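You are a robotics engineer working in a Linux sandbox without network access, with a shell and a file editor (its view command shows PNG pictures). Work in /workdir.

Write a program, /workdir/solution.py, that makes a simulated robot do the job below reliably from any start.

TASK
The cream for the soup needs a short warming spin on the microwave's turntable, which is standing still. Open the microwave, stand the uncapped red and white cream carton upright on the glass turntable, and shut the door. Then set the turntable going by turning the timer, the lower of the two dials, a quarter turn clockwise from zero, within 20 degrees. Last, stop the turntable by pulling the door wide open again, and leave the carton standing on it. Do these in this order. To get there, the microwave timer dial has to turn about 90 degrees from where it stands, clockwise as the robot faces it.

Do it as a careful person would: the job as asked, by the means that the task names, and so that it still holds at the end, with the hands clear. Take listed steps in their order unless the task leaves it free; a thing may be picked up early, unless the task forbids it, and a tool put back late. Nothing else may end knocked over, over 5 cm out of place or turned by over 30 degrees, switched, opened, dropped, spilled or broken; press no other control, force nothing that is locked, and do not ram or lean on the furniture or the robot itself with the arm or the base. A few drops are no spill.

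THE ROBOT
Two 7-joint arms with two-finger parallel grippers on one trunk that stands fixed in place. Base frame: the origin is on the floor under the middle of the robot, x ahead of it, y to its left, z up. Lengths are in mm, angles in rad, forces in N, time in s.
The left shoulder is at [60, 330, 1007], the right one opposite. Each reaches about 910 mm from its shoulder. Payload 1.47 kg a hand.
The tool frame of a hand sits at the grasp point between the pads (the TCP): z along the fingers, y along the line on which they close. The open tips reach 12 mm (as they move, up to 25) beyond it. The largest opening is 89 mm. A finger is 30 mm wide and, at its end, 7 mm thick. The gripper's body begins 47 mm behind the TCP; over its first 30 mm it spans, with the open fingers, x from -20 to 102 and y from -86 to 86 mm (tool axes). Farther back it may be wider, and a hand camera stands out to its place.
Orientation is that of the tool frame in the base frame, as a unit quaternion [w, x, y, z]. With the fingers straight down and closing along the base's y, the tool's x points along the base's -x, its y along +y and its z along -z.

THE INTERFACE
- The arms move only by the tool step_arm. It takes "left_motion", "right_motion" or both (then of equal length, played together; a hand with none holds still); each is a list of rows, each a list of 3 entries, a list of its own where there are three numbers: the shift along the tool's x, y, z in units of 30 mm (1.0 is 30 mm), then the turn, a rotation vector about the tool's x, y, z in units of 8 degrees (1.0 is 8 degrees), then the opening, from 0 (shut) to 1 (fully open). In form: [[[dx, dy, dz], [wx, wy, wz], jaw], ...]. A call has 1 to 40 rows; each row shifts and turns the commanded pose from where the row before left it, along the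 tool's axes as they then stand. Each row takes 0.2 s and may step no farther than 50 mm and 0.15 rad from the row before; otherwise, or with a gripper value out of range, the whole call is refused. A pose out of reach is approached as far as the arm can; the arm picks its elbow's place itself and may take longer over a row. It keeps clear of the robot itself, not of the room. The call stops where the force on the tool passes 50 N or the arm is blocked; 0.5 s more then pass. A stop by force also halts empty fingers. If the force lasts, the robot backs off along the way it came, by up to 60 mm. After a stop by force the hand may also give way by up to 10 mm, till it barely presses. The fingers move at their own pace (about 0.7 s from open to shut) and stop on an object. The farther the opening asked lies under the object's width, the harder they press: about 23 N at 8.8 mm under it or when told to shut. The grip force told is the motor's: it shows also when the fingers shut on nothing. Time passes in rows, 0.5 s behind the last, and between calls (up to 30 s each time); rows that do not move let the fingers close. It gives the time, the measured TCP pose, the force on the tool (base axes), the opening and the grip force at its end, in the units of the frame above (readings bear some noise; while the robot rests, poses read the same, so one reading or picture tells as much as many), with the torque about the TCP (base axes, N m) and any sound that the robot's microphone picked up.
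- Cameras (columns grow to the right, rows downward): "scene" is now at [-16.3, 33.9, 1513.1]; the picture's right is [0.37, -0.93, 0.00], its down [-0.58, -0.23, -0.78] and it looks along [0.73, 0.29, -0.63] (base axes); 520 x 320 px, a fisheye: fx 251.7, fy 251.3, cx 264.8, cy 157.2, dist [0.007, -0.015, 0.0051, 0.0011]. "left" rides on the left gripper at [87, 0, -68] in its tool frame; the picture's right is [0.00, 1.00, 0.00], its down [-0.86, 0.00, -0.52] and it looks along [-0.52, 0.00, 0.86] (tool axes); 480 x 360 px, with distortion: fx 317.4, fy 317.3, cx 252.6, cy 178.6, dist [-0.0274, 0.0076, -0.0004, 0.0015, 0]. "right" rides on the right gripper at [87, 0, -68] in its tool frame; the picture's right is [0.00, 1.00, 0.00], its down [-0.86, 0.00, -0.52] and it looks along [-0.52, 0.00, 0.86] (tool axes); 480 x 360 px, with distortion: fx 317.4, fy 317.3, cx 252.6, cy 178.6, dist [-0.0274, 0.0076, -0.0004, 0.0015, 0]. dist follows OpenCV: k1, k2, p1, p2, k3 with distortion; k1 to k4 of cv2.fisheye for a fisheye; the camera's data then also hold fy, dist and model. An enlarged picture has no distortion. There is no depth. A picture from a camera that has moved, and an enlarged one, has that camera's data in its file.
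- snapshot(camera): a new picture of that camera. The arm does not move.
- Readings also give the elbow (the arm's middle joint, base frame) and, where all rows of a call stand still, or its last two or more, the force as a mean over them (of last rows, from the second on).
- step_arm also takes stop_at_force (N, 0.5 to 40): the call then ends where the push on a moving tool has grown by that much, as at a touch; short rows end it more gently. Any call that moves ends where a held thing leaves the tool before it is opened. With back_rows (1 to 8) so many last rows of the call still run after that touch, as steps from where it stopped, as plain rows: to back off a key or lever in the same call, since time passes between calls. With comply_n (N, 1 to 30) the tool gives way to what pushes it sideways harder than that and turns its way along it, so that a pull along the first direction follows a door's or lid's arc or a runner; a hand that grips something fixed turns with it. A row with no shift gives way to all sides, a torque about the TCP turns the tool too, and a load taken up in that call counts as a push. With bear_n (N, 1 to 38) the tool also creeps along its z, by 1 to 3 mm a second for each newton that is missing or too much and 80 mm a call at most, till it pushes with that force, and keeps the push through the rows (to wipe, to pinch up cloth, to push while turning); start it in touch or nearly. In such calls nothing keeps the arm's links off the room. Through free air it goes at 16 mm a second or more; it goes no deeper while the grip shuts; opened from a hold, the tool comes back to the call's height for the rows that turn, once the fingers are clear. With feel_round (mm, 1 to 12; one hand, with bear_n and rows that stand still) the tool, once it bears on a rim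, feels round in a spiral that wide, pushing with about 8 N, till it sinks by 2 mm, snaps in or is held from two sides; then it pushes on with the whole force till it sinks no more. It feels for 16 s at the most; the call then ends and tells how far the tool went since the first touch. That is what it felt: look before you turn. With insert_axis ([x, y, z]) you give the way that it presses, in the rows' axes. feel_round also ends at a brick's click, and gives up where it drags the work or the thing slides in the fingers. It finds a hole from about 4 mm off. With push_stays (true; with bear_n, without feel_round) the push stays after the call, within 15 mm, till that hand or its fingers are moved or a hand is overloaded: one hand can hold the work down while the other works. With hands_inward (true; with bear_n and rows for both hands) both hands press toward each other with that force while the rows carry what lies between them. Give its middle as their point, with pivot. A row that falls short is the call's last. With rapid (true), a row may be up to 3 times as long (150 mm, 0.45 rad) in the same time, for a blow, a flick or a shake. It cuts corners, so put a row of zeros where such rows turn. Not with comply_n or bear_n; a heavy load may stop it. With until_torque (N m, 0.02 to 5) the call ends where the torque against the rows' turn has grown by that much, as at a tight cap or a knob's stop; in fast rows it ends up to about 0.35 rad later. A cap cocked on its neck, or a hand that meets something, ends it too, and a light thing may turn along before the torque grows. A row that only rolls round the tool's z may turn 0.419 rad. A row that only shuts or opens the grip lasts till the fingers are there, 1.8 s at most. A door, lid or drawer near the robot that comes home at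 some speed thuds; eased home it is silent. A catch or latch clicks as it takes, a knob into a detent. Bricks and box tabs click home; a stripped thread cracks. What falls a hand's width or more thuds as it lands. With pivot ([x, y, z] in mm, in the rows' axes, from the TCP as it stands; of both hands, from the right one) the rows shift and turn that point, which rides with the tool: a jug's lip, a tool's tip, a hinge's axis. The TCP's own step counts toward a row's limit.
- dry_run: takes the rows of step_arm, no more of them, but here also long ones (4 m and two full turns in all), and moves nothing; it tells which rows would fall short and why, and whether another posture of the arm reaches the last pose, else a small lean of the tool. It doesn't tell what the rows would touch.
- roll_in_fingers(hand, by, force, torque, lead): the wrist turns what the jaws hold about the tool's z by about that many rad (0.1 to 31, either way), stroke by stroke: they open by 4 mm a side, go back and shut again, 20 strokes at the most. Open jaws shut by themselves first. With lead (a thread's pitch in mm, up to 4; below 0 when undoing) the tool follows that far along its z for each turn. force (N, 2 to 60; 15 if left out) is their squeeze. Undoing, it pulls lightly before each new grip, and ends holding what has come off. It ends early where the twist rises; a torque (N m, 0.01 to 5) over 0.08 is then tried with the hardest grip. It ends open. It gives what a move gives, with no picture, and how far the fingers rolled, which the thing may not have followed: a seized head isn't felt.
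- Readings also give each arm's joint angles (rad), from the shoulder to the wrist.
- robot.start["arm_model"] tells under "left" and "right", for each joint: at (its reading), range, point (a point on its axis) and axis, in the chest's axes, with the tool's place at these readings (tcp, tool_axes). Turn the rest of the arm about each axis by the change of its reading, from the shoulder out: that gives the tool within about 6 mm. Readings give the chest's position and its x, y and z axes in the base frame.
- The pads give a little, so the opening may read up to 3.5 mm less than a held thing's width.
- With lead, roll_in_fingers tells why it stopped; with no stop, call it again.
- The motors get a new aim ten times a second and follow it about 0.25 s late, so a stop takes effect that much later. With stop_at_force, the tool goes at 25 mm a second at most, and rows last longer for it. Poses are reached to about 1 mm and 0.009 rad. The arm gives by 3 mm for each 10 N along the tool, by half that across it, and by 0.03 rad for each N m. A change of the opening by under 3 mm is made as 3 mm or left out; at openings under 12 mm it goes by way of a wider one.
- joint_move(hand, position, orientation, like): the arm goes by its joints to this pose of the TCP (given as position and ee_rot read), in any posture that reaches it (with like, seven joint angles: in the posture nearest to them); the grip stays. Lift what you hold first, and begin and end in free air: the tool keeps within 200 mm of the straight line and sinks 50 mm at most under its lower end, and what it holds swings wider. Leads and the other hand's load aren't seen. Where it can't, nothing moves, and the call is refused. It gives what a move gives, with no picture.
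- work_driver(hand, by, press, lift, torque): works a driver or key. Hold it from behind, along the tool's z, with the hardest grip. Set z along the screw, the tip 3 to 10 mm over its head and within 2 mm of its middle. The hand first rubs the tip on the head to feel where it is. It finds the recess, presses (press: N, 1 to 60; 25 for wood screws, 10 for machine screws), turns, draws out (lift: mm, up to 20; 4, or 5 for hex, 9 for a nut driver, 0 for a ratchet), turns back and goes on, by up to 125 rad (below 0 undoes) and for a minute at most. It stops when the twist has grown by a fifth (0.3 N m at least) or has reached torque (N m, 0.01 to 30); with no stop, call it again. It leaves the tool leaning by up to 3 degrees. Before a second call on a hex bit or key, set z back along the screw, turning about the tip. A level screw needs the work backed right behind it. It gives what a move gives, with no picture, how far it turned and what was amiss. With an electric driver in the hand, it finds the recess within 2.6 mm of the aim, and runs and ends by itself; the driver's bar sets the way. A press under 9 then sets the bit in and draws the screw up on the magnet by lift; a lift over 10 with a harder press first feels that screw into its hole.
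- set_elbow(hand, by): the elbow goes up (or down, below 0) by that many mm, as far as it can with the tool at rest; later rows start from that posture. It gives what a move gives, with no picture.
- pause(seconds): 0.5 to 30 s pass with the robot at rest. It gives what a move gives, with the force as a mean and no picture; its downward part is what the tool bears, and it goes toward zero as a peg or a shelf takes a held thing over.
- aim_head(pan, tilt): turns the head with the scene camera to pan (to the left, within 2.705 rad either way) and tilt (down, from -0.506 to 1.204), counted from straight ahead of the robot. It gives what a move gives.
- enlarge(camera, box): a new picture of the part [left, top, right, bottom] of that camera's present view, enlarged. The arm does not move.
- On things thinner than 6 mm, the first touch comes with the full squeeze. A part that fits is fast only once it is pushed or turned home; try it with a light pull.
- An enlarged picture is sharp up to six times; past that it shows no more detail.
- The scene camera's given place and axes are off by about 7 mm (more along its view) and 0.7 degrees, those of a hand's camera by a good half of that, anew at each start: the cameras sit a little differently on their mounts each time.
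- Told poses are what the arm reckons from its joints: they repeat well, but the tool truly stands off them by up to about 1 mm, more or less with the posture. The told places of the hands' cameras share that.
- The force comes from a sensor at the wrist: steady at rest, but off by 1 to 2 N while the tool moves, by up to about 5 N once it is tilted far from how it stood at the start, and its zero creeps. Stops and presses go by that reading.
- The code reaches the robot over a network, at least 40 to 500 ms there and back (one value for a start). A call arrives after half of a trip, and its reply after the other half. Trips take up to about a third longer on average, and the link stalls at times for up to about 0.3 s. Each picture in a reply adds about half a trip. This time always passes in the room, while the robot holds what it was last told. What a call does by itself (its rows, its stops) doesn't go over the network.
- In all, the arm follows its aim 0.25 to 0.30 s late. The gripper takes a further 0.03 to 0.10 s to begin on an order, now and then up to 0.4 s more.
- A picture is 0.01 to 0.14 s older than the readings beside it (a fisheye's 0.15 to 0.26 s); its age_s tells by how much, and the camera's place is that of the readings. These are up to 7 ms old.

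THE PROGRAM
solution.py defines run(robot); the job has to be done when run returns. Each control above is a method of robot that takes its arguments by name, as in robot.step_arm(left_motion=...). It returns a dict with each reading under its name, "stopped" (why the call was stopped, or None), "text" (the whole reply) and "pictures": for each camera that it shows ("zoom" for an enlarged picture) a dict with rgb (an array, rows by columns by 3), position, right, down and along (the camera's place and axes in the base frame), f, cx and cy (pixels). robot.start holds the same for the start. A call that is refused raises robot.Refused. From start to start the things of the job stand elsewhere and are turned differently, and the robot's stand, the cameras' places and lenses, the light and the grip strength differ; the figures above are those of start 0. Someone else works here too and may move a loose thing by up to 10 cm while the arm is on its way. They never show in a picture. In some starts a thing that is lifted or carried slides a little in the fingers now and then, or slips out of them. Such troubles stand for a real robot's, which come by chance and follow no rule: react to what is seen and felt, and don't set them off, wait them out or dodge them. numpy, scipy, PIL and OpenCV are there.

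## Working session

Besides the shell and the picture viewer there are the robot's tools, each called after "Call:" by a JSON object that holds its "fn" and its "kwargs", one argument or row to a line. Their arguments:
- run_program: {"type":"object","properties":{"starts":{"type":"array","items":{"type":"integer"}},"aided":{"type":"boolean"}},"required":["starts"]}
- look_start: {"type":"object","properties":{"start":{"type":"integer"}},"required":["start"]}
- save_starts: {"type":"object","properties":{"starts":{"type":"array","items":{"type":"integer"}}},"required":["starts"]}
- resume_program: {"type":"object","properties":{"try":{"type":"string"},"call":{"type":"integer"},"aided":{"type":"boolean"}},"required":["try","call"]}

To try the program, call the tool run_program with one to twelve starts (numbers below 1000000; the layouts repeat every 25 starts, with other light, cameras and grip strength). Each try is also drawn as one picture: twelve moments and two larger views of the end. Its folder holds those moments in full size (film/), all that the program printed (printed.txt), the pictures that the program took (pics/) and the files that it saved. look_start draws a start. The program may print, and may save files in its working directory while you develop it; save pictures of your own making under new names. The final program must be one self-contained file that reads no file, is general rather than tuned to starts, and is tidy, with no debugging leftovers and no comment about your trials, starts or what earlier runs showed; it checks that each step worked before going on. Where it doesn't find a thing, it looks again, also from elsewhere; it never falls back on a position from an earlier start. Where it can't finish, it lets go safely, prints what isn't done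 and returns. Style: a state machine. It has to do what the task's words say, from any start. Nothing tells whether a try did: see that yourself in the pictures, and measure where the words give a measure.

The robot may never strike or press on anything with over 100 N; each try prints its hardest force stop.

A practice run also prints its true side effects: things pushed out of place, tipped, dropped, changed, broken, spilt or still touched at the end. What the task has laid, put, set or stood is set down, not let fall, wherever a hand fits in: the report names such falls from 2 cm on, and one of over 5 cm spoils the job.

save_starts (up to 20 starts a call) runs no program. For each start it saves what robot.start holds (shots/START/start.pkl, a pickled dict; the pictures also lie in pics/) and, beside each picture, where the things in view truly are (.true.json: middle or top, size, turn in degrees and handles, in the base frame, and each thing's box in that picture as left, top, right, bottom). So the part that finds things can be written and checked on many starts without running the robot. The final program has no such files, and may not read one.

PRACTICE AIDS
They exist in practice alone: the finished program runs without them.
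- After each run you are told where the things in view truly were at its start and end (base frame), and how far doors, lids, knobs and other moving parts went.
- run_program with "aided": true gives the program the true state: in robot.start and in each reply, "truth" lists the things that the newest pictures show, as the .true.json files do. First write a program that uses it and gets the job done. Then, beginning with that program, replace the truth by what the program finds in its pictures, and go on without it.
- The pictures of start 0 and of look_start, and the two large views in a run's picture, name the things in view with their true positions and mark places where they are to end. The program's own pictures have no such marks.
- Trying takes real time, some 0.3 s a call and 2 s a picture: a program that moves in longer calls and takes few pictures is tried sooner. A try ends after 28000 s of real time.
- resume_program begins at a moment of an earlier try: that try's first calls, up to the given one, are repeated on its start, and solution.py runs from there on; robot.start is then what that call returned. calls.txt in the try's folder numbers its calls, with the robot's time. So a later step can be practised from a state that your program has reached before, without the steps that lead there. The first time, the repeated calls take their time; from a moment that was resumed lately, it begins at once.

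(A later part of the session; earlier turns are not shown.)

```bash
    points = grid([-RIDGE], across, along) @ turn(0, angles).transpose(0, 2, 1) + TIMER
    level = read(cv2.GaussianBlur(view.grey, (0, 0), 1), view.pixels(oven.outer(points)))
    profiles = level.reshape(len(angles), len(across), len(along)).mean(2)
    sharpness = np.nan_to_num((np.diff(profiles) ** 2).sum(1))
    return angles[sharpness.argmax()], sharpness.max() / (np.median(sharpness) + 1e-6)


# ---------------------------------------------------------------- seeing the carton

def red_outlines():
    """Points on the outlines of the carton's red areas, the way into the red, and the normal of the face."""
    top = CARTON_TOP
    lines = (((27.8, -26.5, top), (27.8, 26.5, top), (-1, 0, 0), UP, 6),            # top
             ((-27.8, 26.5, top), (27.8, 26.5, top), (0, -1, 0), UP, 6),
             ((27.8, -27, top), (27.8, 0, 94), (0, 1, 1), (1, 0, 0), 5),            # ear
             ((27.8, 27, top), (27.8, 0, 94), (0, -1, 1), (1, 0, 0), 5),
             ((-26, 27, 54), (26, 27, 54), (0, 0, -1), (0, 1, 0), 4),               # band at the foot
             ((-26, 27, 1), (26, 27, 1), (0, 0, 1), (0, 1, 0), 4),
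             ((26, 27, 1), (26, 27, 54), (-1, 0, 0), (0, 1, 0), 4),
             ((-26, 27, 1), (-26, 27, 21), (1, 0, 0), (0, 1, 0), 2),
             ((10, 27, 21), (10, 27, 52), (1, 0, 0), (0, 1, 0), 2))
    rows = [(point, unit(np.array(inward)), normal) for start, end, inward, normal, count in lines
            for point in np.linspace(start, end, 2 * count + 1)[1::2]]
    rows += [(16.5 * way + (top + 1) * UP, way, UP) for way in heading(np.arange(6) * np.pi / 6)]   # spout
    rows = np.array(rows, float)
    return np.r_[rows, rows * [-1, -1, 1]].transpose(1, 0, 2)


RED_POINTS, RED_INWARD, RED_NORMAL = red_outlines()
OVER_EAR = (np.abs(RED_POINTS[:, 0]) > 27) & (RED_NORMAL[:, 2] > 0)


def carton_fit(view, at, axes, blur):
    """How well cartons at these poses explain the red in a view: a score, and the share of outline seen."""
    rays = (view.position - at)[:, None] @ axes - RED_POINTS
    facing = (rays * RED_NORMAL).sum(2) > 0.17 * np.linalg.norm(rays, axis=2)
    facing &= ~(OVER_EAR & ((rays * RED_INWARD).sum(2) < 0))
    contrast = 0
    for width in (blur / 2, blur, -blur / 2, -blur):
        points = (RED_POINTS + width * RED_INWARD) @ axes.transpose(0, 2, 1) + at[:, None]
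        contrast = contrast + np.sign(width) / 2 * read(view.redness, view.pixels(points))
    counts = facing & np.isfinite(contrast)
    total = np.where(counts, contrast, 0).sum(1)
    return total - 0.15 * counts.sum(1), total / np.maximum(counts.sum(1), 12)


def climb(score, start, steps):
    """Pattern search for the best score(values, blur), with steps and blur that shrink together."""
    pattern = grid(*[(0, -1, 1)] * len(start)) * steps
    for size in (1, 0.6, 0.35, 0.2, 0.1):
        for _ in range(6):
            values = start + size * pattern
            best = np.argmax(score(values, max(1.0, 5 * size)))
            start = values[best]
            if not best:
                break
    return start


def standing_cartons(view, feet, count=1):
    """The likeliest upright cartons with their foot near one of the given points: (Place, share seen)."""
    def fit(poses, blur):
        return carton_fit(view, poses[:, :3], turn(2, poses[:, 3]), blur)

    if len(feet) > 400:
        ring = CARTON_TOP * UP + 22 * heading(np.arange(8) * np.pi / 4)
        red = np.nan_to_num(read(view.redness, view.pixels(feet[:, None] + ring))).mean(1)
        feet = feet[np.argsort(-red)[:400]]
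    poses = np.concatenate([np.c_[feet, np.full(len(feet), yaw)] for yaw in np.arange(0, 180, 15) * DEG])
    scores, found = fit(poses, 6)[0], []
    for _ in range(count + 2):
        guess = poses[scores.argmax()]
        pose = climb(lambda values, blur: fit(values, blur)[0], guess, np.array([3, 3, 0.5, 6 * DEG]))
        score, share = fit(pose[None], 2.5)
        found.append((score[0], Place(pose[:3], pose[3]), share[0]))
        near = np.linalg.norm(poses[:, :2] - guess[:2], axis=1) < 25
        scores[near & (np.abs(wrap(poses[:, 3] - guess[3], np.pi)) < 50 * DEG)] = -np.inf
    return [(place, share) for _, place, share in sorted(found, key=lambda entry: -entry[0])[:count]]


def carton_sag(view, pads, across, carton):
    """How much lower than at the given Place a carton between the pads reaches, and the share of it seen."""
    def poses(values):
        lean = from_rotvec(values[:, :1] * across)
        slid = values[:, 1:] @ np.array([np.cross(across, UP), UP, across])
        return pads + lean @ (carton.at - pads) + slid, lean @ carton.axes

    def score(values, blur):
        return carton_fit(view, *poses(values), blur)[0]

    guesses = grid(np.arange(-20, 21, 5) * DEG, np.arange(-12, 13, 4), np.arange(-20, 5, 4), [0])
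    values = climb(score, guesses[score(guesses, 5).argmax()], np.array([3 * DEG, 2, 2, 1]))[None]
    foot, axes = poses(values)
    sag = carton.at[2] - foot[0, 2] + CARTON_HALF * abs(np.sin(values[0, 0]))
    return sag, carton_fit(view, foot, axes, 2.5)[1][0]


# ---------------------------------------------------------------- the eyes

class Eyes:
    """Takes pictures, and keeps what they tell of the oven's place and of the cameras' errors.

    The carton's place goes in and out in the oven frame.
    """
    COUNTER = grid(np.arange(-260, 150, 5), np.arange(-520, 450, 5), [0])
    TURNTABLE = PLATE + grid(np.arange(-72, 73, 8), np.arange(-72, 73, 8), [0])

    def __init__(self, rig):
        self.rig, self.oven, self.traces = rig, None, []
        self.errors = {camera: np.zeros(6) for camera in MOUNT_PLAY}
        pictures = rig.robot.start["pictures"]
        self.head = pictures["scene"]["position"]
        self.open_fingers = {}
        for hand in HANDS:
            (position, axes), mount = rig.pose(hand), camera_axes(pictures[hand])
            self.open_fingers[hand] = FINGERS.moved(mount.T @ axes, (position - pictures[hand]["position"]) @ mount)

    def look(self, camera):
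        """A new view. A hand's camera is set right by its open fingers, once they show well."""
        picture, balls = self.rig.snapshot(camera), np.concatenate([self.rig.balls(hand) for hand in HANDS])
        view = View(picture, camera, camera_axes(picture), self.errors[camera], balls)
        if self.oven and camera in self.open_fingers and self.rig.gap(camera) > FULL_GAP - 0.6:
            fingers = self.open_fingers[camera].moved(view.mount, picture["position"])
            if self.learn(view, (8, 3, 1.5), fingers):
                del self.open_fingers[camera]
        return view

    def zoom(self, view, middle, half):
        """An enlarged view of a box in the oven frame."""
        pixels = view.pixels(self.oven.outer(middle + grid(*[(-1, 1)] * 3) * half))
        size = np.array(view.grey.shape[::-1])
        low = np.clip(pixels.min(0), 0, size - 30)
        picture = self.rig.enlarge(view.camera, [*low, *np.clip(pixels.max(0), low + 30, size)])
        return View(picture, view.camera, view.mount, view.error, view.balls)

    def face(self, point):
        """Turn the head to a point of the oven frame, and look."""
        x, y, z = self.oven.outer(point) - self.head
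        self.rig.aim_head(np.arctan2(y, x), np.arctan2(-z, np.hypot(x, y)))
        return self.look("scene")

    def fit(self, view, oven, reaches, fingers=None):
        """Fit the oven's front (or the fingers) in a view, along with all that was traced before.

        Returns the oven, the cameras' errors, the new traces, and how many of their points agree.
        """
        errors = {camera: error.copy() for camera, error in self.errors.items()}
        trial = View(view.picture, view.camera, view.mount, errors[view.camera], view.balls)
        for reach in reaches:
            new = ([trace(trial, fingers, None, reach)] if fingers else
                   [trace(trial, edges, oven, reach) for edges in (WINDOW, FOOT, DOOR_GAP)])
            oven, errors = adjust(self.traces + new, oven, errors, reach / (3 if fingers else 8))
            trial.error = errors[view.camera]
        return oven, errors, new, sum(int((np.abs(found.misses(oven)) < 1).sum()) for found in new)

    def learn(self, view, reaches, fingers=None):
        """Take over the fit of a view, if most of the edges that it should show agree."""
        oven, errors, new, agree = self.fit(view, self.oven, reaches, fingers)
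        if agree < max(30, 0.75 * sum(found.sought for found in new)):
            return False
        self.oven, self.traces = oven, self.traces + new
        for camera, error in errors.items():
            self.errors[camera][:] = error
        return True

    def find_oven(self):
        for pan, tilt in ((0, 0.6), (-0.6, 0.6), (0.6, 0.6), (-0.3, 0.4), (0.3, 0.8), (-1.1, 0.6), (1.1, 0.6)):
            self.rig.aim_head(pan, tilt)
            view = self.look("scene")
            fits = [self.fit(view, guess, (30, 12, 6)) for guess in oven_guesses(view)]
            self.oven, *_, agree = max(fits, key=lambda fit: fit[-1])
            if agree > 40 and self.learn(self.zoom(self.face([0, -100, 100]), [0, -227, 140], [10, 280, 170]),
                                         (30, 12, 4)):
                return
        self.oven = None
        raise Trouble("the microwave was not found")

    def measure_oven(self, hand):
        """Better the oven's place by a hand's view of its shut front."""
        return self.learn(self.look(hand), (25, 10, 4))

    def door_angle(self):
        angles = np.arange(0, 105) * DEG
        for point in ([0, -100, 100], [-200, 0, 200], [-100, -300, 200]):
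            scores = door_scores(self.zoom(self.face(point), [-150, -150, 140], [200, 230, 140]), self.oven, angles)
            best = angles[scores.argmax()]
            if scores.max() > max(0.2, scores[np.abs(angles - best) > 10 * DEG].max() + 0.1):
                return best
        raise Trouble("the door was not seen clearly")

    def timer_angle(self, camera):
        """The timer's turn from zero, or None where it does not show clearly."""
        view = self.look(camera)
        angle, clarity = ridge_angle(self.zoom(view, TIMER - [15, 0, 0], [15, 40, 40]), self.oven)
        return angle if clarity > 7 else None

    def carton_at(self, view, feet, least):
        place, share = standing_cartons(view, self.oven.outer(feet))[0]
        place = place.seen_from(self.oven)
        if share < least or abs(place.at[2] - feet[0, 2]) > 9:
            return None
        return Place(np.r_[place.at[:2], feet[0, 2]], place.yaw)

    def carton_near(self, view, at, reach):
        """The carton that stands within reach of a place, or None."""
        around = np.arange(-reach, reach + 1, 5)
        return self.carton_at(view, at + grid(around, around, [0]), 0.45)

    def carton_on_counter(self, view):
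        for guess, share in standing_cartons(view, self.oven.outer(self.COUNTER), 3):
            at = self.oven.inner(guess.at) * [1, 1, 0]
            carton = share > 0.12 and self.carton_near(self.zoom(view, at + 70 * UP, [65, 65, 75]), at, 45)
            if carton:
                return carton
        return None

    def carton_on_turntable(self, view):
        view = self.zoom(view, PLATE + 70 * UP, [90, 110, 80])
        view.look_through(self.oven.outer(MOUTH))
        return self.carton_at(view, self.TURNTABLE, 0.4)

    def sag(self, hand, carton):
        """How far the carton in a hand reaches below its expected Place (base frame), or None if it is not seen."""
        pads, axes = self.rig.pose(hand)
        sag, share = carton_sag(self.look(hand), pads, axes[:, 1], carton)
        return sag if share > 0.25 else None
E
python3 - <<'E'
s=open('/workdir/dev/p1_geom.py').read()
s=s.replace("DOOR_SWEEP = 345.0\n","RIDGE = 31.0        # how far the ridge of a dial stands out\n")
s=s.replace("27.0, 122.0, 133.0","27.0, 121.0, 133.0")
s=s.replace('''def heading(yaw):''','''def unit(v):
    return v / np.maximum(np.linalg.norm(v, axis=-1, keepdims=True), 1e-9)


def heading(yaw):''')
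s=s.replace("from dataclasses import dataclass\n","from collections import Counter\nfrom dataclasses import dataclass\n")
open('/workdir/dev/p1_geom.py','w').write(s)

s=open('/workdir/dev/p2_plan.py').read()
s=s.replace('''    """Show the hand's camera the whole front of the oven, from two places."""''','''    """Show a target to the hand's camera, from two places."""''')
s=s.replace('''    TARGET, CAMERA, LEAN = np.array([0, -225, 140]), np.array([87, 0, -68]), 31.3 * DEG
''','''    CAMERA, LEAN = np.array([87, 0, -68]), 31.3 * DEG

    def __init__(self, target):
        self.target = np.array(target)
''').replace("camera = self.TARGET -","camera = self.target -")
s=s.replace('''    def __init__(self, opening):
        self.opening = opening

    def grip(self, choice, angles):
        pitch, below, height, shut, bulge, wide = choice.T[..., None]
        part = angles / self.opening
        yaw = shut + (wide - shut) * part + 4 * bulge * part * (1 - part) - angles
        axes = aim(yaw, pitch, np.pi * (below > 0))
        return rotate(turn(2, -angles), BAR) + height[..., None] * UP - 2 * axes[..., 2], axes, yaw

    def legs(self, choice):
        angles = np.linspace(0, self.opening, 13)
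        position, axes, yaw = self.grip(choice, angles)
        pitch, roll = choice[:, 0], np.pi * (choice[:, 1] > 0)
        shut, wide = position[:, 0], position[:, -1]
        return {"reach": slide(shut - self.BACK * heading(yaw[:, 0]), shut, yaw[:, 0], pitch, 2, self.GAP,
                               roll=roll, touches="handle", door=np.zeros(3)),
                "swing": Leg(position, axes, 12, "handle", angles),
                "leave": slide(wide, wide - self.BACK * heading(yaw[:, -1]), yaw[:, -1], pitch, 2, self.GAP,
                               roll=roll, touches="handle", door=np.full(3, self.opening))}
''','''    def __init__(self, start, end):
        self.angles = np.linspace(start, end, 13)

    def legs(self, choice):
        pitch, below, height, shut, bulge, wide = choice.T[..., None]
        part, roll = self.angles / OPENING, np.pi * (below > 0)
        yaw = shut + (wide - shut) * part + 4 * bulge * part * (1 - part) - self.angles
        axes = aim(yaw, pitch, roll)
        position = rotate(turn(2, -self.angles), BAR) + height[..., None] * UP - 2 * axes[..., 2]
        clear = position - self.BACK * heading(yaw)

        def straight(start, end, step):
            return Leg(between(start[:, step], end[:, step], 2), axes[:, [step] * 3], self.GAP, "handle",
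                       self.angles[[step] * 3])

        return {"reach": straight(clear, position, 0), "swing": Leg(position, axes, 12, "handle", self.angles),
                "leave": straight(position, clear, -1)}
''')
s=s.replace('''    GAP, BACK, TURN = 66.0, 60.0, 95 * DEG
''','''    GAP, BACK = 66.0, 60.0
''').replace('''    def grip(self, choice, angles):
        roll, tilt = choice.T[..., None]
        axes = turn(0, roll + angles) @ aim(0.0, tilt)
        reach = 21 * np.cos(tilt) + 15 * np.abs(np.sin(tilt))
        centre = TIMER + vec(-7 - reach + 8 * np.cos(tilt), 0, 0)
        return centre - 8 * axes[..., 2], axes

    def legs(self, choice):
        position, axes = self.grip(choice, np.linspace(0, self.TURN, 9))
        back = np.array([-self.BACK, 0, 0])
        return {"reach": Leg(between(position[:, 0] + back, position[:, 0], 2), axes[:, [0] * 3], self.GAP, "dials"),
                "turn": Leg(position, axes, 42, "dials"),
                "leave": Leg(between(position[:, -1], position[:, -1] + back, 2), axes[:, [-1] * 3], self.GAP, "dials")}
''','''    def __init__(self, by):
        self.by = by

    def legs(self, choice):
        roll, tilt = choice.T[..., None]
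        axes = turn(0, roll + np.linspace(0, self.by, 9)) @ aim(0.0, tilt)
        centre = TIMER - vec(7 + 13 * np.cos(tilt) + 15 * np.abs(np.sin(tilt)), 0, 0)
        position = centre - 8 * axes[..., 2]
        clear = position - [self.BACK, 0, 0]
        return {"reach": Leg(between(clear[:, 0], position[:, 0], 2), axes[:, [0] * 3], self.GAP, "dials"),
                "turn": Leg(position, axes, 42, "dials"),
                "leave": Leg(between(position[:, -1], clear[:, -1], 2), axes[:, [-1] * 3], self.GAP, "dials")}
''')
s=s.replace("high = np.array([130 * DEG, 6 * DEG,","high = np.array([130 * DEG, 2 * DEG,")
s=s.replace('''def slide(start, end, yaw, pitch, steps, gap, end_yaw=None, roll=0.0, **details):
    """A straight leg, along which the tool may turn about the vertical."""
    yaws = between(yaw, yaw if end_yaw is None else end_yaw, steps)
    axes = aim(yaws, pitch[:, None], np.asarray(roll)[..., None])
    return Leg(between(start, end, steps), axes, gap, **details)''','''def slide(start, end, yaw, pitch, steps, gap, end_yaw=None, **details):
    """A straight leg, along which the tool may turn about the vertical."""
    yaws = between(yaw, yaw if end_yaw is None else end_yaw, steps)
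    return Leg(between(start, end, steps), aim(yaws, pitch[:, None]), gap, **details)''')
s=s.replace('''    def __init__(self, spot, yaw=None):
        self.spot, self.yaw = spot, yaw

    def grip_yaw(self, choice):
        return square_to(choice[:, 0], self.yaw)''','''    def __init__(self, carton):
        """A carton without a yaw is one that will be turned to suit the plan."""
        self.carton = carton

    def grip_yaw(self, choice):
        return square_to(choice[:, 0], self.carton.yaw)''').replace("[self.spot[0], self.spot[1], self.HEIGHT]","[*self.carton.at[:2], self.HEIGHT]")
s=s.replace('''    def __init__(self, carton, spot, yaw=None):
        self.carton, self.spot, self.yaw = carton, spot, yaw
''','''    def __init__(self, carton, spot):
        self.carton, self.spot = carton, spot
''').replace("square_to(start + choice[:, 2], self.yaw)","square_to(start + choice[:, 2], self.spot.yaw)").replace("for at in (self.carton.at, self.spot))","for at in (self.carton.at, self.spot.at))")
open('/workdir/dev/p2_plan.py','w').write(s)
s=open('/workdir/dev/p1_geom.py').read()
s=s.replace("CEILING = 240.0\n","CEILING = 240.0\nOPENING = 92 * DEG  # how far the door is pulled open\n")
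open('/workdir/dev/p1_geom.py','w').write(s)
E
cat > dev/p4_rig.py <<'E'


# ---------------------------------------------------------------- the robot

class Trouble(Exception):
    """A step did not work out."""


class Rig:
    """The robot's controls, with its latest readings and the pose that each hand was last told."""

    def __init__(self, robot):
        self.robot, self.now = robot, robot.start
        self.arms = {hand: Arm(robot.start, hand) for hand in HANDS}
        self.told = {hand: self.pose(hand) for hand in HANDS}
        self.jaw = {hand: min(1.0, self.gap(hand) / FULL_GAP) for hand in HANDS}

    def pose(self, hand):
        w, x, y, z = self.now[hand + "_ee_rot"]
        return np.array(self.now[hand + "_position"]), Rotation.from_quat([x, y, z, w]).as_matrix()

    def joints(self, hand):
        return np.array(self.now[hand + "_joint angles"])

    def gap(self, hand):
        return self.now[hand + "_finger_gap"]

    def balls(self, hand):
        return self.arms[hand].balls(self.joints(hand), self.gap(hand))[0]

    def call(self, control, **arguments):
        try:
            reply = getattr(self.robot, control)(**arguments)
        except self.robot.Refused as refusal:
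            raise Trouble(f"{control} was refused: {refusal}") from refusal
        if "left_position" in reply:
            self.now = reply
        return reply

    def rows(self, hand, poses, stride, swing):
        """Rows from the told pose through the given ones, at most stride mm and swing rad each."""
        (position, axes), rows = self.told[hand], []
        for to_position, to_axes in poses:
            shift, spin = to_position - position, to_rotvec(axes.T @ to_axes)
            count = int(np.ceil(max(np.linalg.norm(shift) / stride, np.linalg.norm(spin) / swing) - 1e-3))
            for _ in range(count):
                rows.append([(axes.T @ shift / count / 30).tolist(), (spin / count / (8 * DEG)).tolist(),
                             self.jaw[hand]])
                position, axes = position + shift / count, axes @ from_rotvec(spin / count)
        return rows

    def reaches(self, hand, poses):
        rows = self.rows(hand, poses, 500, 1.5)[:40]
        return f"{hand} hand would fall short" not in self.call("dry_run", **{hand + "_motion": rows})

    def move(self, hand, poses, stride=30.0, swing=0.11, gap=None, touch=None, slack=8.0):
        """Go through the poses. With touch (N), stop at that force and tell whether it came."""
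        if gap is not None:
            self.jaw[hand] = min(1.0, gap / FULL_GAP)
        rows = self.rows(hand, poses, stride, swing)
        options = {} if touch is None else {"stop_at_force": touch}
        for first in range(0, len(rows), 40):
            stopped = self.call("step_arm", **{hand + "_motion": rows[first:first + 40]}, **options)["stopped"]
            if stopped:
                self.told[hand] = self.pose(hand)
                if touch is not None and "as much as was asked" in stopped:
                    return True
                raise Trouble(stopped)
        self.told[hand] = poses[-1]
        position, axes = self.pose(hand)
        if (np.linalg.norm(position - poses[-1][0]) > slack
                or np.linalg.norm(to_rotvec(axes.T @ poses[-1][1])) > 0.01 * slack):
            self.told[hand] = position, axes
            raise Trouble(f"the {hand} hand fell short of its pose")
        return False

    def creep(self, hand, poses):
        """Go slowly through poses where the hand should touch nothing."""
        if self.move(hand, poses, stride=15, swing=0.08, touch=12):
            raise Trouble(f"the {hand} hand met something on its way")

    def shift(self, hand, by, **options):
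        position, axes = self.told[hand]
        return self.move(hand, [(position + by, axes)], **options)

    def grip(self, hand, gap):
        """Drive the fingers to a gap."""
        self.jaw[hand] = min(1.0, gap / FULL_GAP)
        self.call("step_arm", **{hand + "_motion": [[[0, 0, 0], [0, 0, 0], self.jaw[hand]]]})

    def holds(self, hand, width):
        return self.jaw[hand] == 0 and abs(self.gap(hand) - width) < 6

    def swing_joints(self, hand, start, goal):
        """A straight joint move, in pieces so short that the arm keeps to it."""
        pieces = int(np.ceil(max(np.abs(goal - start).max() / 0.8, np.abs(goal - start).sum() / 2.4)))
        for q in np.linspace(start, goal, pieces + 1)[1:]:
            (position,), (axes,) = self.arms[hand].tool(q)
            x, y, z, w = Rotation.from_matrix(axes).as_quat().tolist()
            reply = self.call("joint_move", hand=hand, position=position.tolist(), orientation=[w, x, y, z],
                              like=q.tolist())
            self.told[hand] = self.pose(hand)
            if reply["stopped"]:
                raise Trouble(reply["stopped"])
            if np.abs(self.joints(hand) - q).max() > 0.25:
                return False
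        return True

    def aim_head(self, pan, tilt):
        self.call("aim_head", pan=float(pan), tilt=float(np.clip(tilt, -0.5, 1.2)))

    def snapshot(self, camera):
        return self.call("snapshot", camera=camera)["pictures"][camera]

    def enlarge(self, camera, box):
        return self.call("enlarge", camera=camera, box=[int(side) for side in box])["pictures"]["zoom"]
E
cat > dev/p5_job.py <<'E'


# ---------------------------------------------------------------- the job

# A posture of either arm that is clear of the worktop and out of the head's view.
REST = np.array([1.03, -0.83, -0.47, 1.37, -0.56, 2.46, -2.19])
# Places beside the door's sweep where the carton can wait for the door to be opened.
SPOTS = np.array([[-175.0, -365, 0], [-135, -385, 0], [-185, -410, 0], [-110, -420, 0]])
SHUT, WIDE = 3 * DEG, 85 * DEG
# The timer runs back slowly, so it is set a little past the quarter turn.
TIMER_SETTING = 96 * DEG
BAR_WIDTH, DIAL_WIDTH, CARTON_WIDTH = 12.0, 41.0, 2 * CARTON_HALF
# Margins of a plan that end the search for it, and that still allow it.
GOOD, USABLE = 0.85, 0.3


class Job:
    """The state machine: each state is a method that returns the next one.

    Every step ends in check, which looks at what has been reached and picks the step to follow.
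    A step that meets trouble ends in let_go.
    """

    def __init__(self, robot):
        self.rig = Rig(robot)
        self.eyes = Eyes(self.rig)
        self.rng = np.random.default_rng(0)
        self.plans = {}
        self.door, self.carton, self.spot = 0.0, None, None
        self.measured = self.loaded = self.timed = self.done = False
        # The plan in hand, and the poses by which a carried carton would go back to the counter.
        self.current, self.way_back = None, []

    def run(self):
        state, failures = self.find_oven, Counter()
        for _ in range(50):
            try:
                state = state()
            except Trouble as trouble:
                print(f"Trouble in {state.__name__}: {trouble}")
                failures[state.__name__] += 1
                state = self.let_go if max(failures.values()) < 5 else None
            if state is None:
                break
        if not self.done:
            self.give_up()

    # ------------------------------------------------------------ states

    def find_oven(self):
        for hand in HANDS:
            self.rig.shift(hand, max(0, WORKTOP + 360 - self.rig.pose(hand)[0][2]) * UP)
        self.rest()
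        self.eyes.find_oven()
        for hand in HANDS:
            self.eyes.look(hand)
        return self.check

    def check(self):
        self.rest()
        seen = self.eyes.door_angle()
        if abs(seen - self.door) > SHUT or self.door > SHUT >= seen:
            self.door = seen
        if not self.loaded or self.door > WIDE:
            self.find_carton()
        if not self.measured:
            return self.measure_oven
        if self.timed:
            return self.finish if self.door > WIDE else self.open_door
        if self.loaded:
            return self.set_timer if self.door <= SHUT else self.shut_door
        if self.door > WIDE:
            return self.load_carton
        parked = self.spot is not None and np.linalg.norm(self.carton.at - self.spot.at) < 20
        return self.open_door if parked else self.shift_carton

    def measure_oven(self):
        plan = self.begin(self.plan(ViewPath([0, -225, 140]), HANDS[::-1]), FULL_GAP)
        first = self.eyes.measure_oven(plan.hand)
        self.rig.move(plan.hand, self.poses("pass"), stride=45)
        self.measured = self.eyes.measure_oven(plan.hand) or first
        if not self.measured:
            raise Trouble("the hand's camera did not see the oven's front")
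        self.current = None
        return self.shift_carton

    def shift_carton(self):
        """Move the carton to a spot from which it can be loaded once the door is open."""
        plan = None
        for at in SPOTS:
            loading = self.plan(LoadPath(Place(at, None)), ["right"], door=OPENING, carton=None)
            if loading:
                self.spot = Place(at, loading.choice[0])
                plan = self.plan(ShiftPath(self.carton, self.spot), HANDS)
            if plan:
                break
        hand = self.begin(plan, FULL_GAP).hand
        self.approach("reach", (0, 1, 2))
        self.rig.move(hand, self.poses("reach")[-1:], stride=20)
        grip = self.take_carton()
        sag = 0.0
        for leg in ("carry 0", "carry 1", "carry 2"):
            self.rig.move(hand, self.poses(leg, raised=sag), stride=20, swing=0.08)
            sag = self.check_hold(grip, 12)
        self.set_down(0, sag)
        self.rig.grip(hand, FULL_GAP)
        self.rig.move(hand, self.poses("leave", raised=sag)[1:])
        self.carton, self.current = self.spot, None
        return self.check

    def open_door(self):
        hand = self.begin(self.plan(DoorPath(self.door, OPENING), HANDS), DoorPath.GAP).hand
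        if self.door == 0:
            self.eyes.measure_oven(hand)
        if not self.loaded:
            self.expect_carton(self.eyes.carton_on_counter(self.eyes.look("scene")) or self.carton)
        self.rig.creep(hand, self.poses("reach"))
        self.rig.grip(hand, 0)
        swing = self.poses("swing")
        self.swing_door(swing[:2], 10)
        self.swing_door(swing[2:], 22)
        self.door = OPENING
        self.rig.grip(hand, DoorPath.GAP)
        self.rig.move(hand, self.poses("leave"))
        self.current = None
        return self.check

    def load_carton(self):
        plan = self.plan(LoadPath(self.carton), HANDS[::-1])
        if plan is None:
            return self.shift_carton
        hand = self.begin(plan, FULL_GAP).hand
        self.approach("descend", (0, 2, 3))
        self.rig.move(hand, self.poses("reach"), stride=15)
        grip = self.take_carton()
        sag = 0.0
        for leg in ("carry 0", "carry 1"):
            self.way_back = self.poses(leg)[:1] + self.way_back
            self.rig.move(hand, self.poses(leg, raised=sag), stride=18, swing=0.08)
            sag = self.check_hold(grip, 8)
        self.way_back = self.poses("enter")[:1] + self.way_back
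        self.rig.creep(hand, self.poses("enter", raised=min(sag + 2, 6)))
        self.set_down(PLATE[2], self.check_hold(grip, 14))
        self.way_back = []
        self.rig.grip(hand, 78)
        self.rig.move(hand, self.poses("leave", raised=min(sag, 6))[1:], stride=15)
        self.rig.move(hand, self.poses("exit"), stride=25, gap=20)
        self.carton, self.current = Place(PLATE, 0.0), None
        return self.check

    def shut_door(self):
        plan = self.plan(DoorPath(0.0, self.door), HANDS)
        hand = self.begin(plan, DoorPath.GAP, backwards=True).hand
        self.rig.creep(hand, self.poses("leave")[::-1])
        self.rig.grip(hand, 0)
        *swing, (position, axes) = self.poses("swing")[::-1]
        self.swing_door(swing, 22)
        home = position + 12 * heading(self.eyes.oven.yaw), axes
        if not self.rig.move(hand, [home], stride=4, touch=12, slack=20):
            raise Trouble("the door did not come home")
        self.door = 0.0
        self.rig.grip(hand, DoorPath.GAP)
        self.rig.move(hand, self.poses("reach")[::-1][1:])
        self.current = None
        return self.check

    def set_timer(self):
        plan = self.begin(self.plan(DialPath(TIMER_SETTING), HANDS[::-1]), DialPath.GAP)
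        plan.path = DialPath(TIMER_SETTING - self.read_timer(plan.hand))
        self.rig.creep(plan.hand, self.poses("reach"))
        self.rig.grip(plan.hand, 0)
        if not self.rig.holds(plan.hand, DIAL_WIDTH):
            raise Trouble("the fingers missed the timer")
        self.rig.move(plan.hand, self.poses("turn"))
        self.rig.grip(plan.hand, DialPath.GAP)
        self.rig.move(plan.hand, self.poses("leave"))
        self.current = None
        self.timed = abs(self.read_timer(plan.hand) - TIMER_SETTING) < 10 * DEG
        if not self.timed:
            raise Trouble("the timer did not turn as far as the hand")
        return self.check

    def finish(self):
        self.done = self.loaded
        if self.done:
            print("Done: the carton has had its spin, and stands on the turntable behind the open door.")
        return None

    def let_go(self):
        """Put down what the working hand holds, open it and draw it back; then look again."""
        self.release()
        return self.check if self.eyes.oven else self.find_oven

    def give_up(self):
        for step in (self.release, self.rest):
            try:
                step()
            except Trouble as trouble:
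                print(f"Trouble in {step.__name__}: {trouble}")
        steps = {"stand the carton on the turntable": self.loaded, "shut the door and set the timer": self.timed,
                 "pull the door wide open again": self.timed and self.door > WIDE}
        print("Not done: " + "; ".join(step for step, done in steps.items() if not done) + ".")

    # ------------------------------------------------------------ getting about

    def room(self, hand, resting=True):
        other = HANDS[hand == "left"]
        balls = self.rig.arms[other].balls(REST, FULL_GAP)[0] if resting else self.rig.balls(other)
        return Room(self.eyes.oven, self.door, self.carton, balls)

    def plan(self, path, hands, **changes):
        """The best plan found for a path, or None. The last plan of its kind is tried first."""
        last, best = self.plans.pop(type(path), None), None
        attempts = [(last.hand, 1, last)] if last else []
        for hand, effort, around in attempts + [(hand, effort, None) for effort in (1, 2) for hand in hands]:
            plan = search(self.rig.arms[hand], replace(self.room(hand), **changes), path,
                          around.first if around else self.rig.joints(hand), self.rng, effort, around)
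            if plan and (best is None or plan.score > best.score):
                best = plan
            if best and best.margin > (np.clip(around.margin - 0.1, 0.6, GOOD) if around else GOOD):
                break
        if best is None or best.margin < USABLE:
            return None
        self.plans[type(path)] = best
        return best

    def travel(self, hand, goal):
        for _ in range(6):
            start = self.rig.joints(hand)
            way = route(self.rig.arms[hand], self.room(hand, resting=False), start, goal, self.rig.gap(hand), self.rng)
            if way and all(self.rig.swing_joints(hand, *piece) for piece in zip(way, way[1:])):
                return
        raise Trouble(f"the {hand} arm found no free way")

    def rest(self, hands=HANDS):
        for hand in hands:
            if np.abs(self.rig.joints(hand) - REST).max() > 0.26:
                self.travel(hand, REST)

    def begin(self, plan, gap, backwards=False):
        """Bring a hand to one end of its plan, and make that plan the one in hand."""
        if plan is None:
            raise Trouble("no clear path was found")
        del self.plans[type(plan.path)]
        self.rest([HANDS[plan.hand == "left"]])
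        self.travel(plan.hand, plan.last if backwards else plan.first)
        self.rig.grip(plan.hand, gap)
        poses = [pose for leg in plan.legs().values() for pose in leg.poses(self.eyes.oven)]
        if not self.rig.reaches(plan.hand, poses[::-1] if backwards else poses):
            raise Trouble("the arm would fall short of its path")
        self.plans[type(plan.path)] = self.current = plan
        return plan

    def poses(self, leg, raised=0.0):
        """A leg of the plan in hand, in the base frame."""
        return [(position + raised * UP, axes) for position, axes in self.current.legs()[leg].poses(self.eyes.oven)]

    def release(self):
        plan, way_back = self.current, self.way_back
        if plan is None:
            return
        hand = plan.hand
        at_carton = isinstance(plan.path, (ShiftPath, LoadPath))
        if at_carton and self.rig.holds(hand, CARTON_WIDTH):
            self.way_back = []
            if way_back:
                self.rig.move(hand, [(position + 5 * UP, axes) for position, axes in way_back], stride=15, swing=0.08)
            self.set_down(0, 20)
        self.current, self.way_back = None, []
        position, axes = self.rig.told[hand]
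        in_oven = isinstance(plan.path, LoadPath) and self.eyes.oven.inner(position)[0] > -30
        self.rig.grip(hand, 78 if in_oven else plan.legs().popitem()[1].gap if not at_carton else FULL_GAP)
        if at_carton and not in_oven:
            self.rig.shift(hand, 110 * UP, stride=15)
        elif not isinstance(plan.path, ViewPath):
            self.rig.shift(hand, -65 * unit(axes[:, 2] * [1, 1, 0]), stride=15)
        if in_oven and self.eyes.oven.inner(self.rig.told[hand][0])[0] > -40:
            self.rig.move(hand, plan.legs()["exit"].poses(self.eyes.oven)[-1:], stride=15, gap=20)

    # ------------------------------------------------------------ the carton, the door and the timer

    def find_carton(self):
        """Look for the carton with the head, from several sides, and then with a hand."""
        self.carton = None
        for view in self.carton_views():
            on_turntable = self.door > WIDE and self.eyes.carton_on_turntable(view)
            self.carton = on_turntable or self.eyes.carton_on_counter(view)
            if self.carton:
                self.loaded = bool(on_turntable)
                return
        self.loaded = False
        raise Trouble("no upright carton was found")

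    def carton_views(self):
        for point in ([0, -100, 100], [-100, 250, 60], [-100, -400, 60]):
            yield self.eyes.face(point)
        for point in [PLATE + 70 * UP] * (self.door > WIDE) + [[-100, -350, 120], [-80, 200, 120]]:
            plan = self.plan(ViewPath(point), HANDS)
            if plan:
                self.begin(plan, FULL_GAP)
                self.current = None
                yield self.eyes.look(plan.hand)

    def expect_carton(self, seen):
        """Follow small corrections of the carton's place; a larger one needs a new plan."""
        if seen is None:
            raise Trouble("the carton is no longer where it was")
        moved, turned = np.linalg.norm(seen.at - self.carton.at), wrap(seen.yaw - self.carton.yaw, np.pi / 2)
        self.carton = seen
        if moved > 15 or abs(turned) > 12 * DEG:
            raise Trouble(f"the carton stands {moved:.0f} mm and {abs(turned) / DEG:.0f} degrees from where it was")

    def approach(self, leg, steps):
        """Go through these steps of a leg, and look at the carton at each."""
        plan = self.current
        for step in steps:
            self.rig.move(plan.hand, [self.poses(leg)[step]])
            self.expect_carton(self.eyes.carton_near(self.eyes.look(plan.hand), self.carton.at, 120))
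            plan.path.carton = self.carton

    def take_carton(self):
        """Grip the carton. Returns its Place as seen from the hand's upright frame."""
        hand = self.current.hand
        self.rig.grip(hand, 0)
        if not self.rig.holds(hand, CARTON_WIDTH):
            raise Trouble("the fingers missed the carton")
        return self.carton.placed_in(self.eyes.oven).seen_from(self.hand_frame())

    def hand_frame(self):
        position, axes = self.rig.pose(self.current.hand)
        return Place(position, np.arctan2(axes[1, 1], axes[0, 1]))

    def check_hold(self, grip, most):
        """How far the carton has sunk in the fingers since it was gripped."""
        hand = self.current.hand
        sag = self.eyes.sag(hand, grip.placed_in(self.hand_frame())) if self.rig.holds(hand, CARTON_WIDTH) else None
        if sag is None or sag > most:
            raise Trouble("the carton has slipped in the fingers")
        return max(sag, 0.0)

    def set_down(self, floor, sag):
        """Lower the carton till it is felt to stand on a floor at that height."""
        hand = self.current.hand
        standing = self.eyes.oven.at[2] + floor + self.current.path.HEIGHT
        for _ in range(3):
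            touched = self.rig.shift(hand, (standing - 8 - self.rig.told[hand][0][2]) * UP, stride=2.5, touch=4)
            if not touched or self.rig.pose(hand)[0][2] < standing + sag + 5:
                return

    def swing_door(self, poses, stride):
        hand = self.current.hand
        if self.rig.holds(hand, BAR_WIDTH):
            self.rig.move(hand, poses, stride=stride, slack=20)
        if not self.rig.holds(hand, BAR_WIDTH):
            raise Trouble("the handle is not in the fingers")

    def read_timer(self, hand):
        for camera in (hand, "scene"):
            angle = self.eyes.timer_angle(camera)
            if angle is not None:
                return angle
        raise Trouble("the timer was not seen clearly")


def run(robot):
    Job(robot).run()
E
sed -i 's/^from dataclasses import dataclass$/from dataclasses import dataclass, replace/' dev/p1_geom.py
cat > dev/logger.py <<'E'

import pickle, builtins, traceback, functools
LOG={'log':[],'pics':[]}; _dbg=[]; _J={}
np.set_printoptions(precision=2,suppress=True,linewidth=200)
def dbg(*a): _dbg.append('%6.1f '%_J['job'].rig.now['clock']+' '.join(map(str,a)))
def print(*a): dbg('PRINT',*a); builtins.print(*a)
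_call=Rig.call
def _logged(self,control,**kw):
    prev=self.now
    try: r=_call(self,control,**kw)
    except Trouble as e:
        LOG['log'].append((control+' REFUSED',kw,{k:v for k,v in self.now.items() if k!='pictures'})); raise
    if control in('snapshot','enlarge'):
        p=dict(next(iter(r['pictures'].values()))); p.update(cam=kw['camera'],tag=LOG.get('state','')+(' zoom' if control=='enlarge' else ''),state={k:v for k,v in self.now.items() if k not in('pictures','truth')},truth=r.get('truth'),box=kw.get('box')); LOG['pics'].append(p)
    elif 'left_position' in r:
        LOG['log'].append((control,kw,{k:v for k,v in r.items() if k!='pictures'}))
        h=kw.get('hand') or ('left' if 'left_motion' in kw else 'right')
        if control=='joint_move':
            e=np.abs(np.array(r[h+'_joint angles'])-kw['like']).max()
            if e>.2: dbg('   JOINT ERR %.2f'%e,h,np.array(prev[h+'_joint angles']),np.array(kw['like']),np.array(r[h+'_joint angles']))
        if control=='step_arm' and (r['stopped'] or 'heard' in r['text'] or np.linalg.norm(r[h+'_ft_force'])>10): dbg('   step',h,(r['stopped'] or '')[:60],r[h+'_position'],r[h+'_ft_force'],r[h+'_finger_gap'],r['text'].partition('heard')[2][:40])
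    return r
Rig.call=_logged
def _show(x):
    if isinstance(x,Place): return '(%s %s)'%(np.round(x.at,1),None if x.yaw is None else round(x.yaw/DEG,1))
    if isinstance(x,Plan): return '%s %s m%.2f %s'%(type(x.path).__name__,x.hand,x.margin,np.round(np.where(np.abs(x.path.high)<4,x.choice/DEG,x.choice)))
    if isinstance(x,(list,tuple)): return '['+', '.join(map(_show,x))+']'
    if isinstance(x,float): return '%.2f'%x
    return str(x)
def _wrap(owner,name,state=False,extra=None):
    f=owner[name] if isinstance(owner,dict) else getattr(owner,name)
    @functools.wraps(f)
    def g(*a,**k):
        if state: LOG['state']=name; dbg('==',name)
        r=f(*a,**k)
        if not state: dbg('   ',name,'#%d'%(len(LOG['pics'])-1),extra(r,*a) if extra else _show(r))
        return r
    if isinstance(owner,dict): owner[name]=g
    else: setattr(owner,name,g)
for n in 'find_oven check measure_oven shift_carton open_door load_carton shut_door set_timer finish let_go give_up'.split(): _wrap(Job,n,True)
_wrap(Job,'plan'); _wrap(Eyes,'learn',extra=lambda r,s,v,*a:'%s %s %s %s %s'%(r,v.camera,'fingers' if len(a)>1 else '',_show(s.oven),np.r_[v.error[:3],v.error[3:]/DEG]))
_wrap(Eyes,'carton_at'); _wrap(globals(),'standing_cartons'); _wrap(globals(),'carton_sag'); _wrap(globals(),'ridge_angle',extra=lambda r,*a:'%.0f %.1f'%(r[0]/DEG,r[1]))
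_wrap(globals(),'door_scores',extra=lambda r,*a:'%d %.2f'%(r.argmax(),r.max())); _wrap(globals(),'route',extra=lambda r,*a:'%s %s'%(a[0].hand,r and len(r)))
def run(robot):
    LOG['start']={k:v for k,v in robot.start.items() if k!='pictures'}
    try:
        _J['job']=job=Job(robot); job.run()
    except Exception:
        _dbg.append(traceback.format_exc()); builtins.print('CRASH',_dbg[-1][-300:])
    finally:
        e=_J['job'].eyes; LOG['errors']=e.errors; LOG['oven_est']=e.oven and (e.oven.at,e.oven.yaw)
        for p in LOG['pics']: p['png']=cv2.imencode('.png',p.pop('rgb'))[1]
        pickle.dump(LOG,open('log.pkl','wb')); open('debug.txt','w').write('\n'.join(_dbg)+'\n')
E
dev/build.sh dev; python3 -c "
import solution; print('ok')"; python3 -m pyflakes solution.py 2>/dev/null | head
```

```text
ok
```

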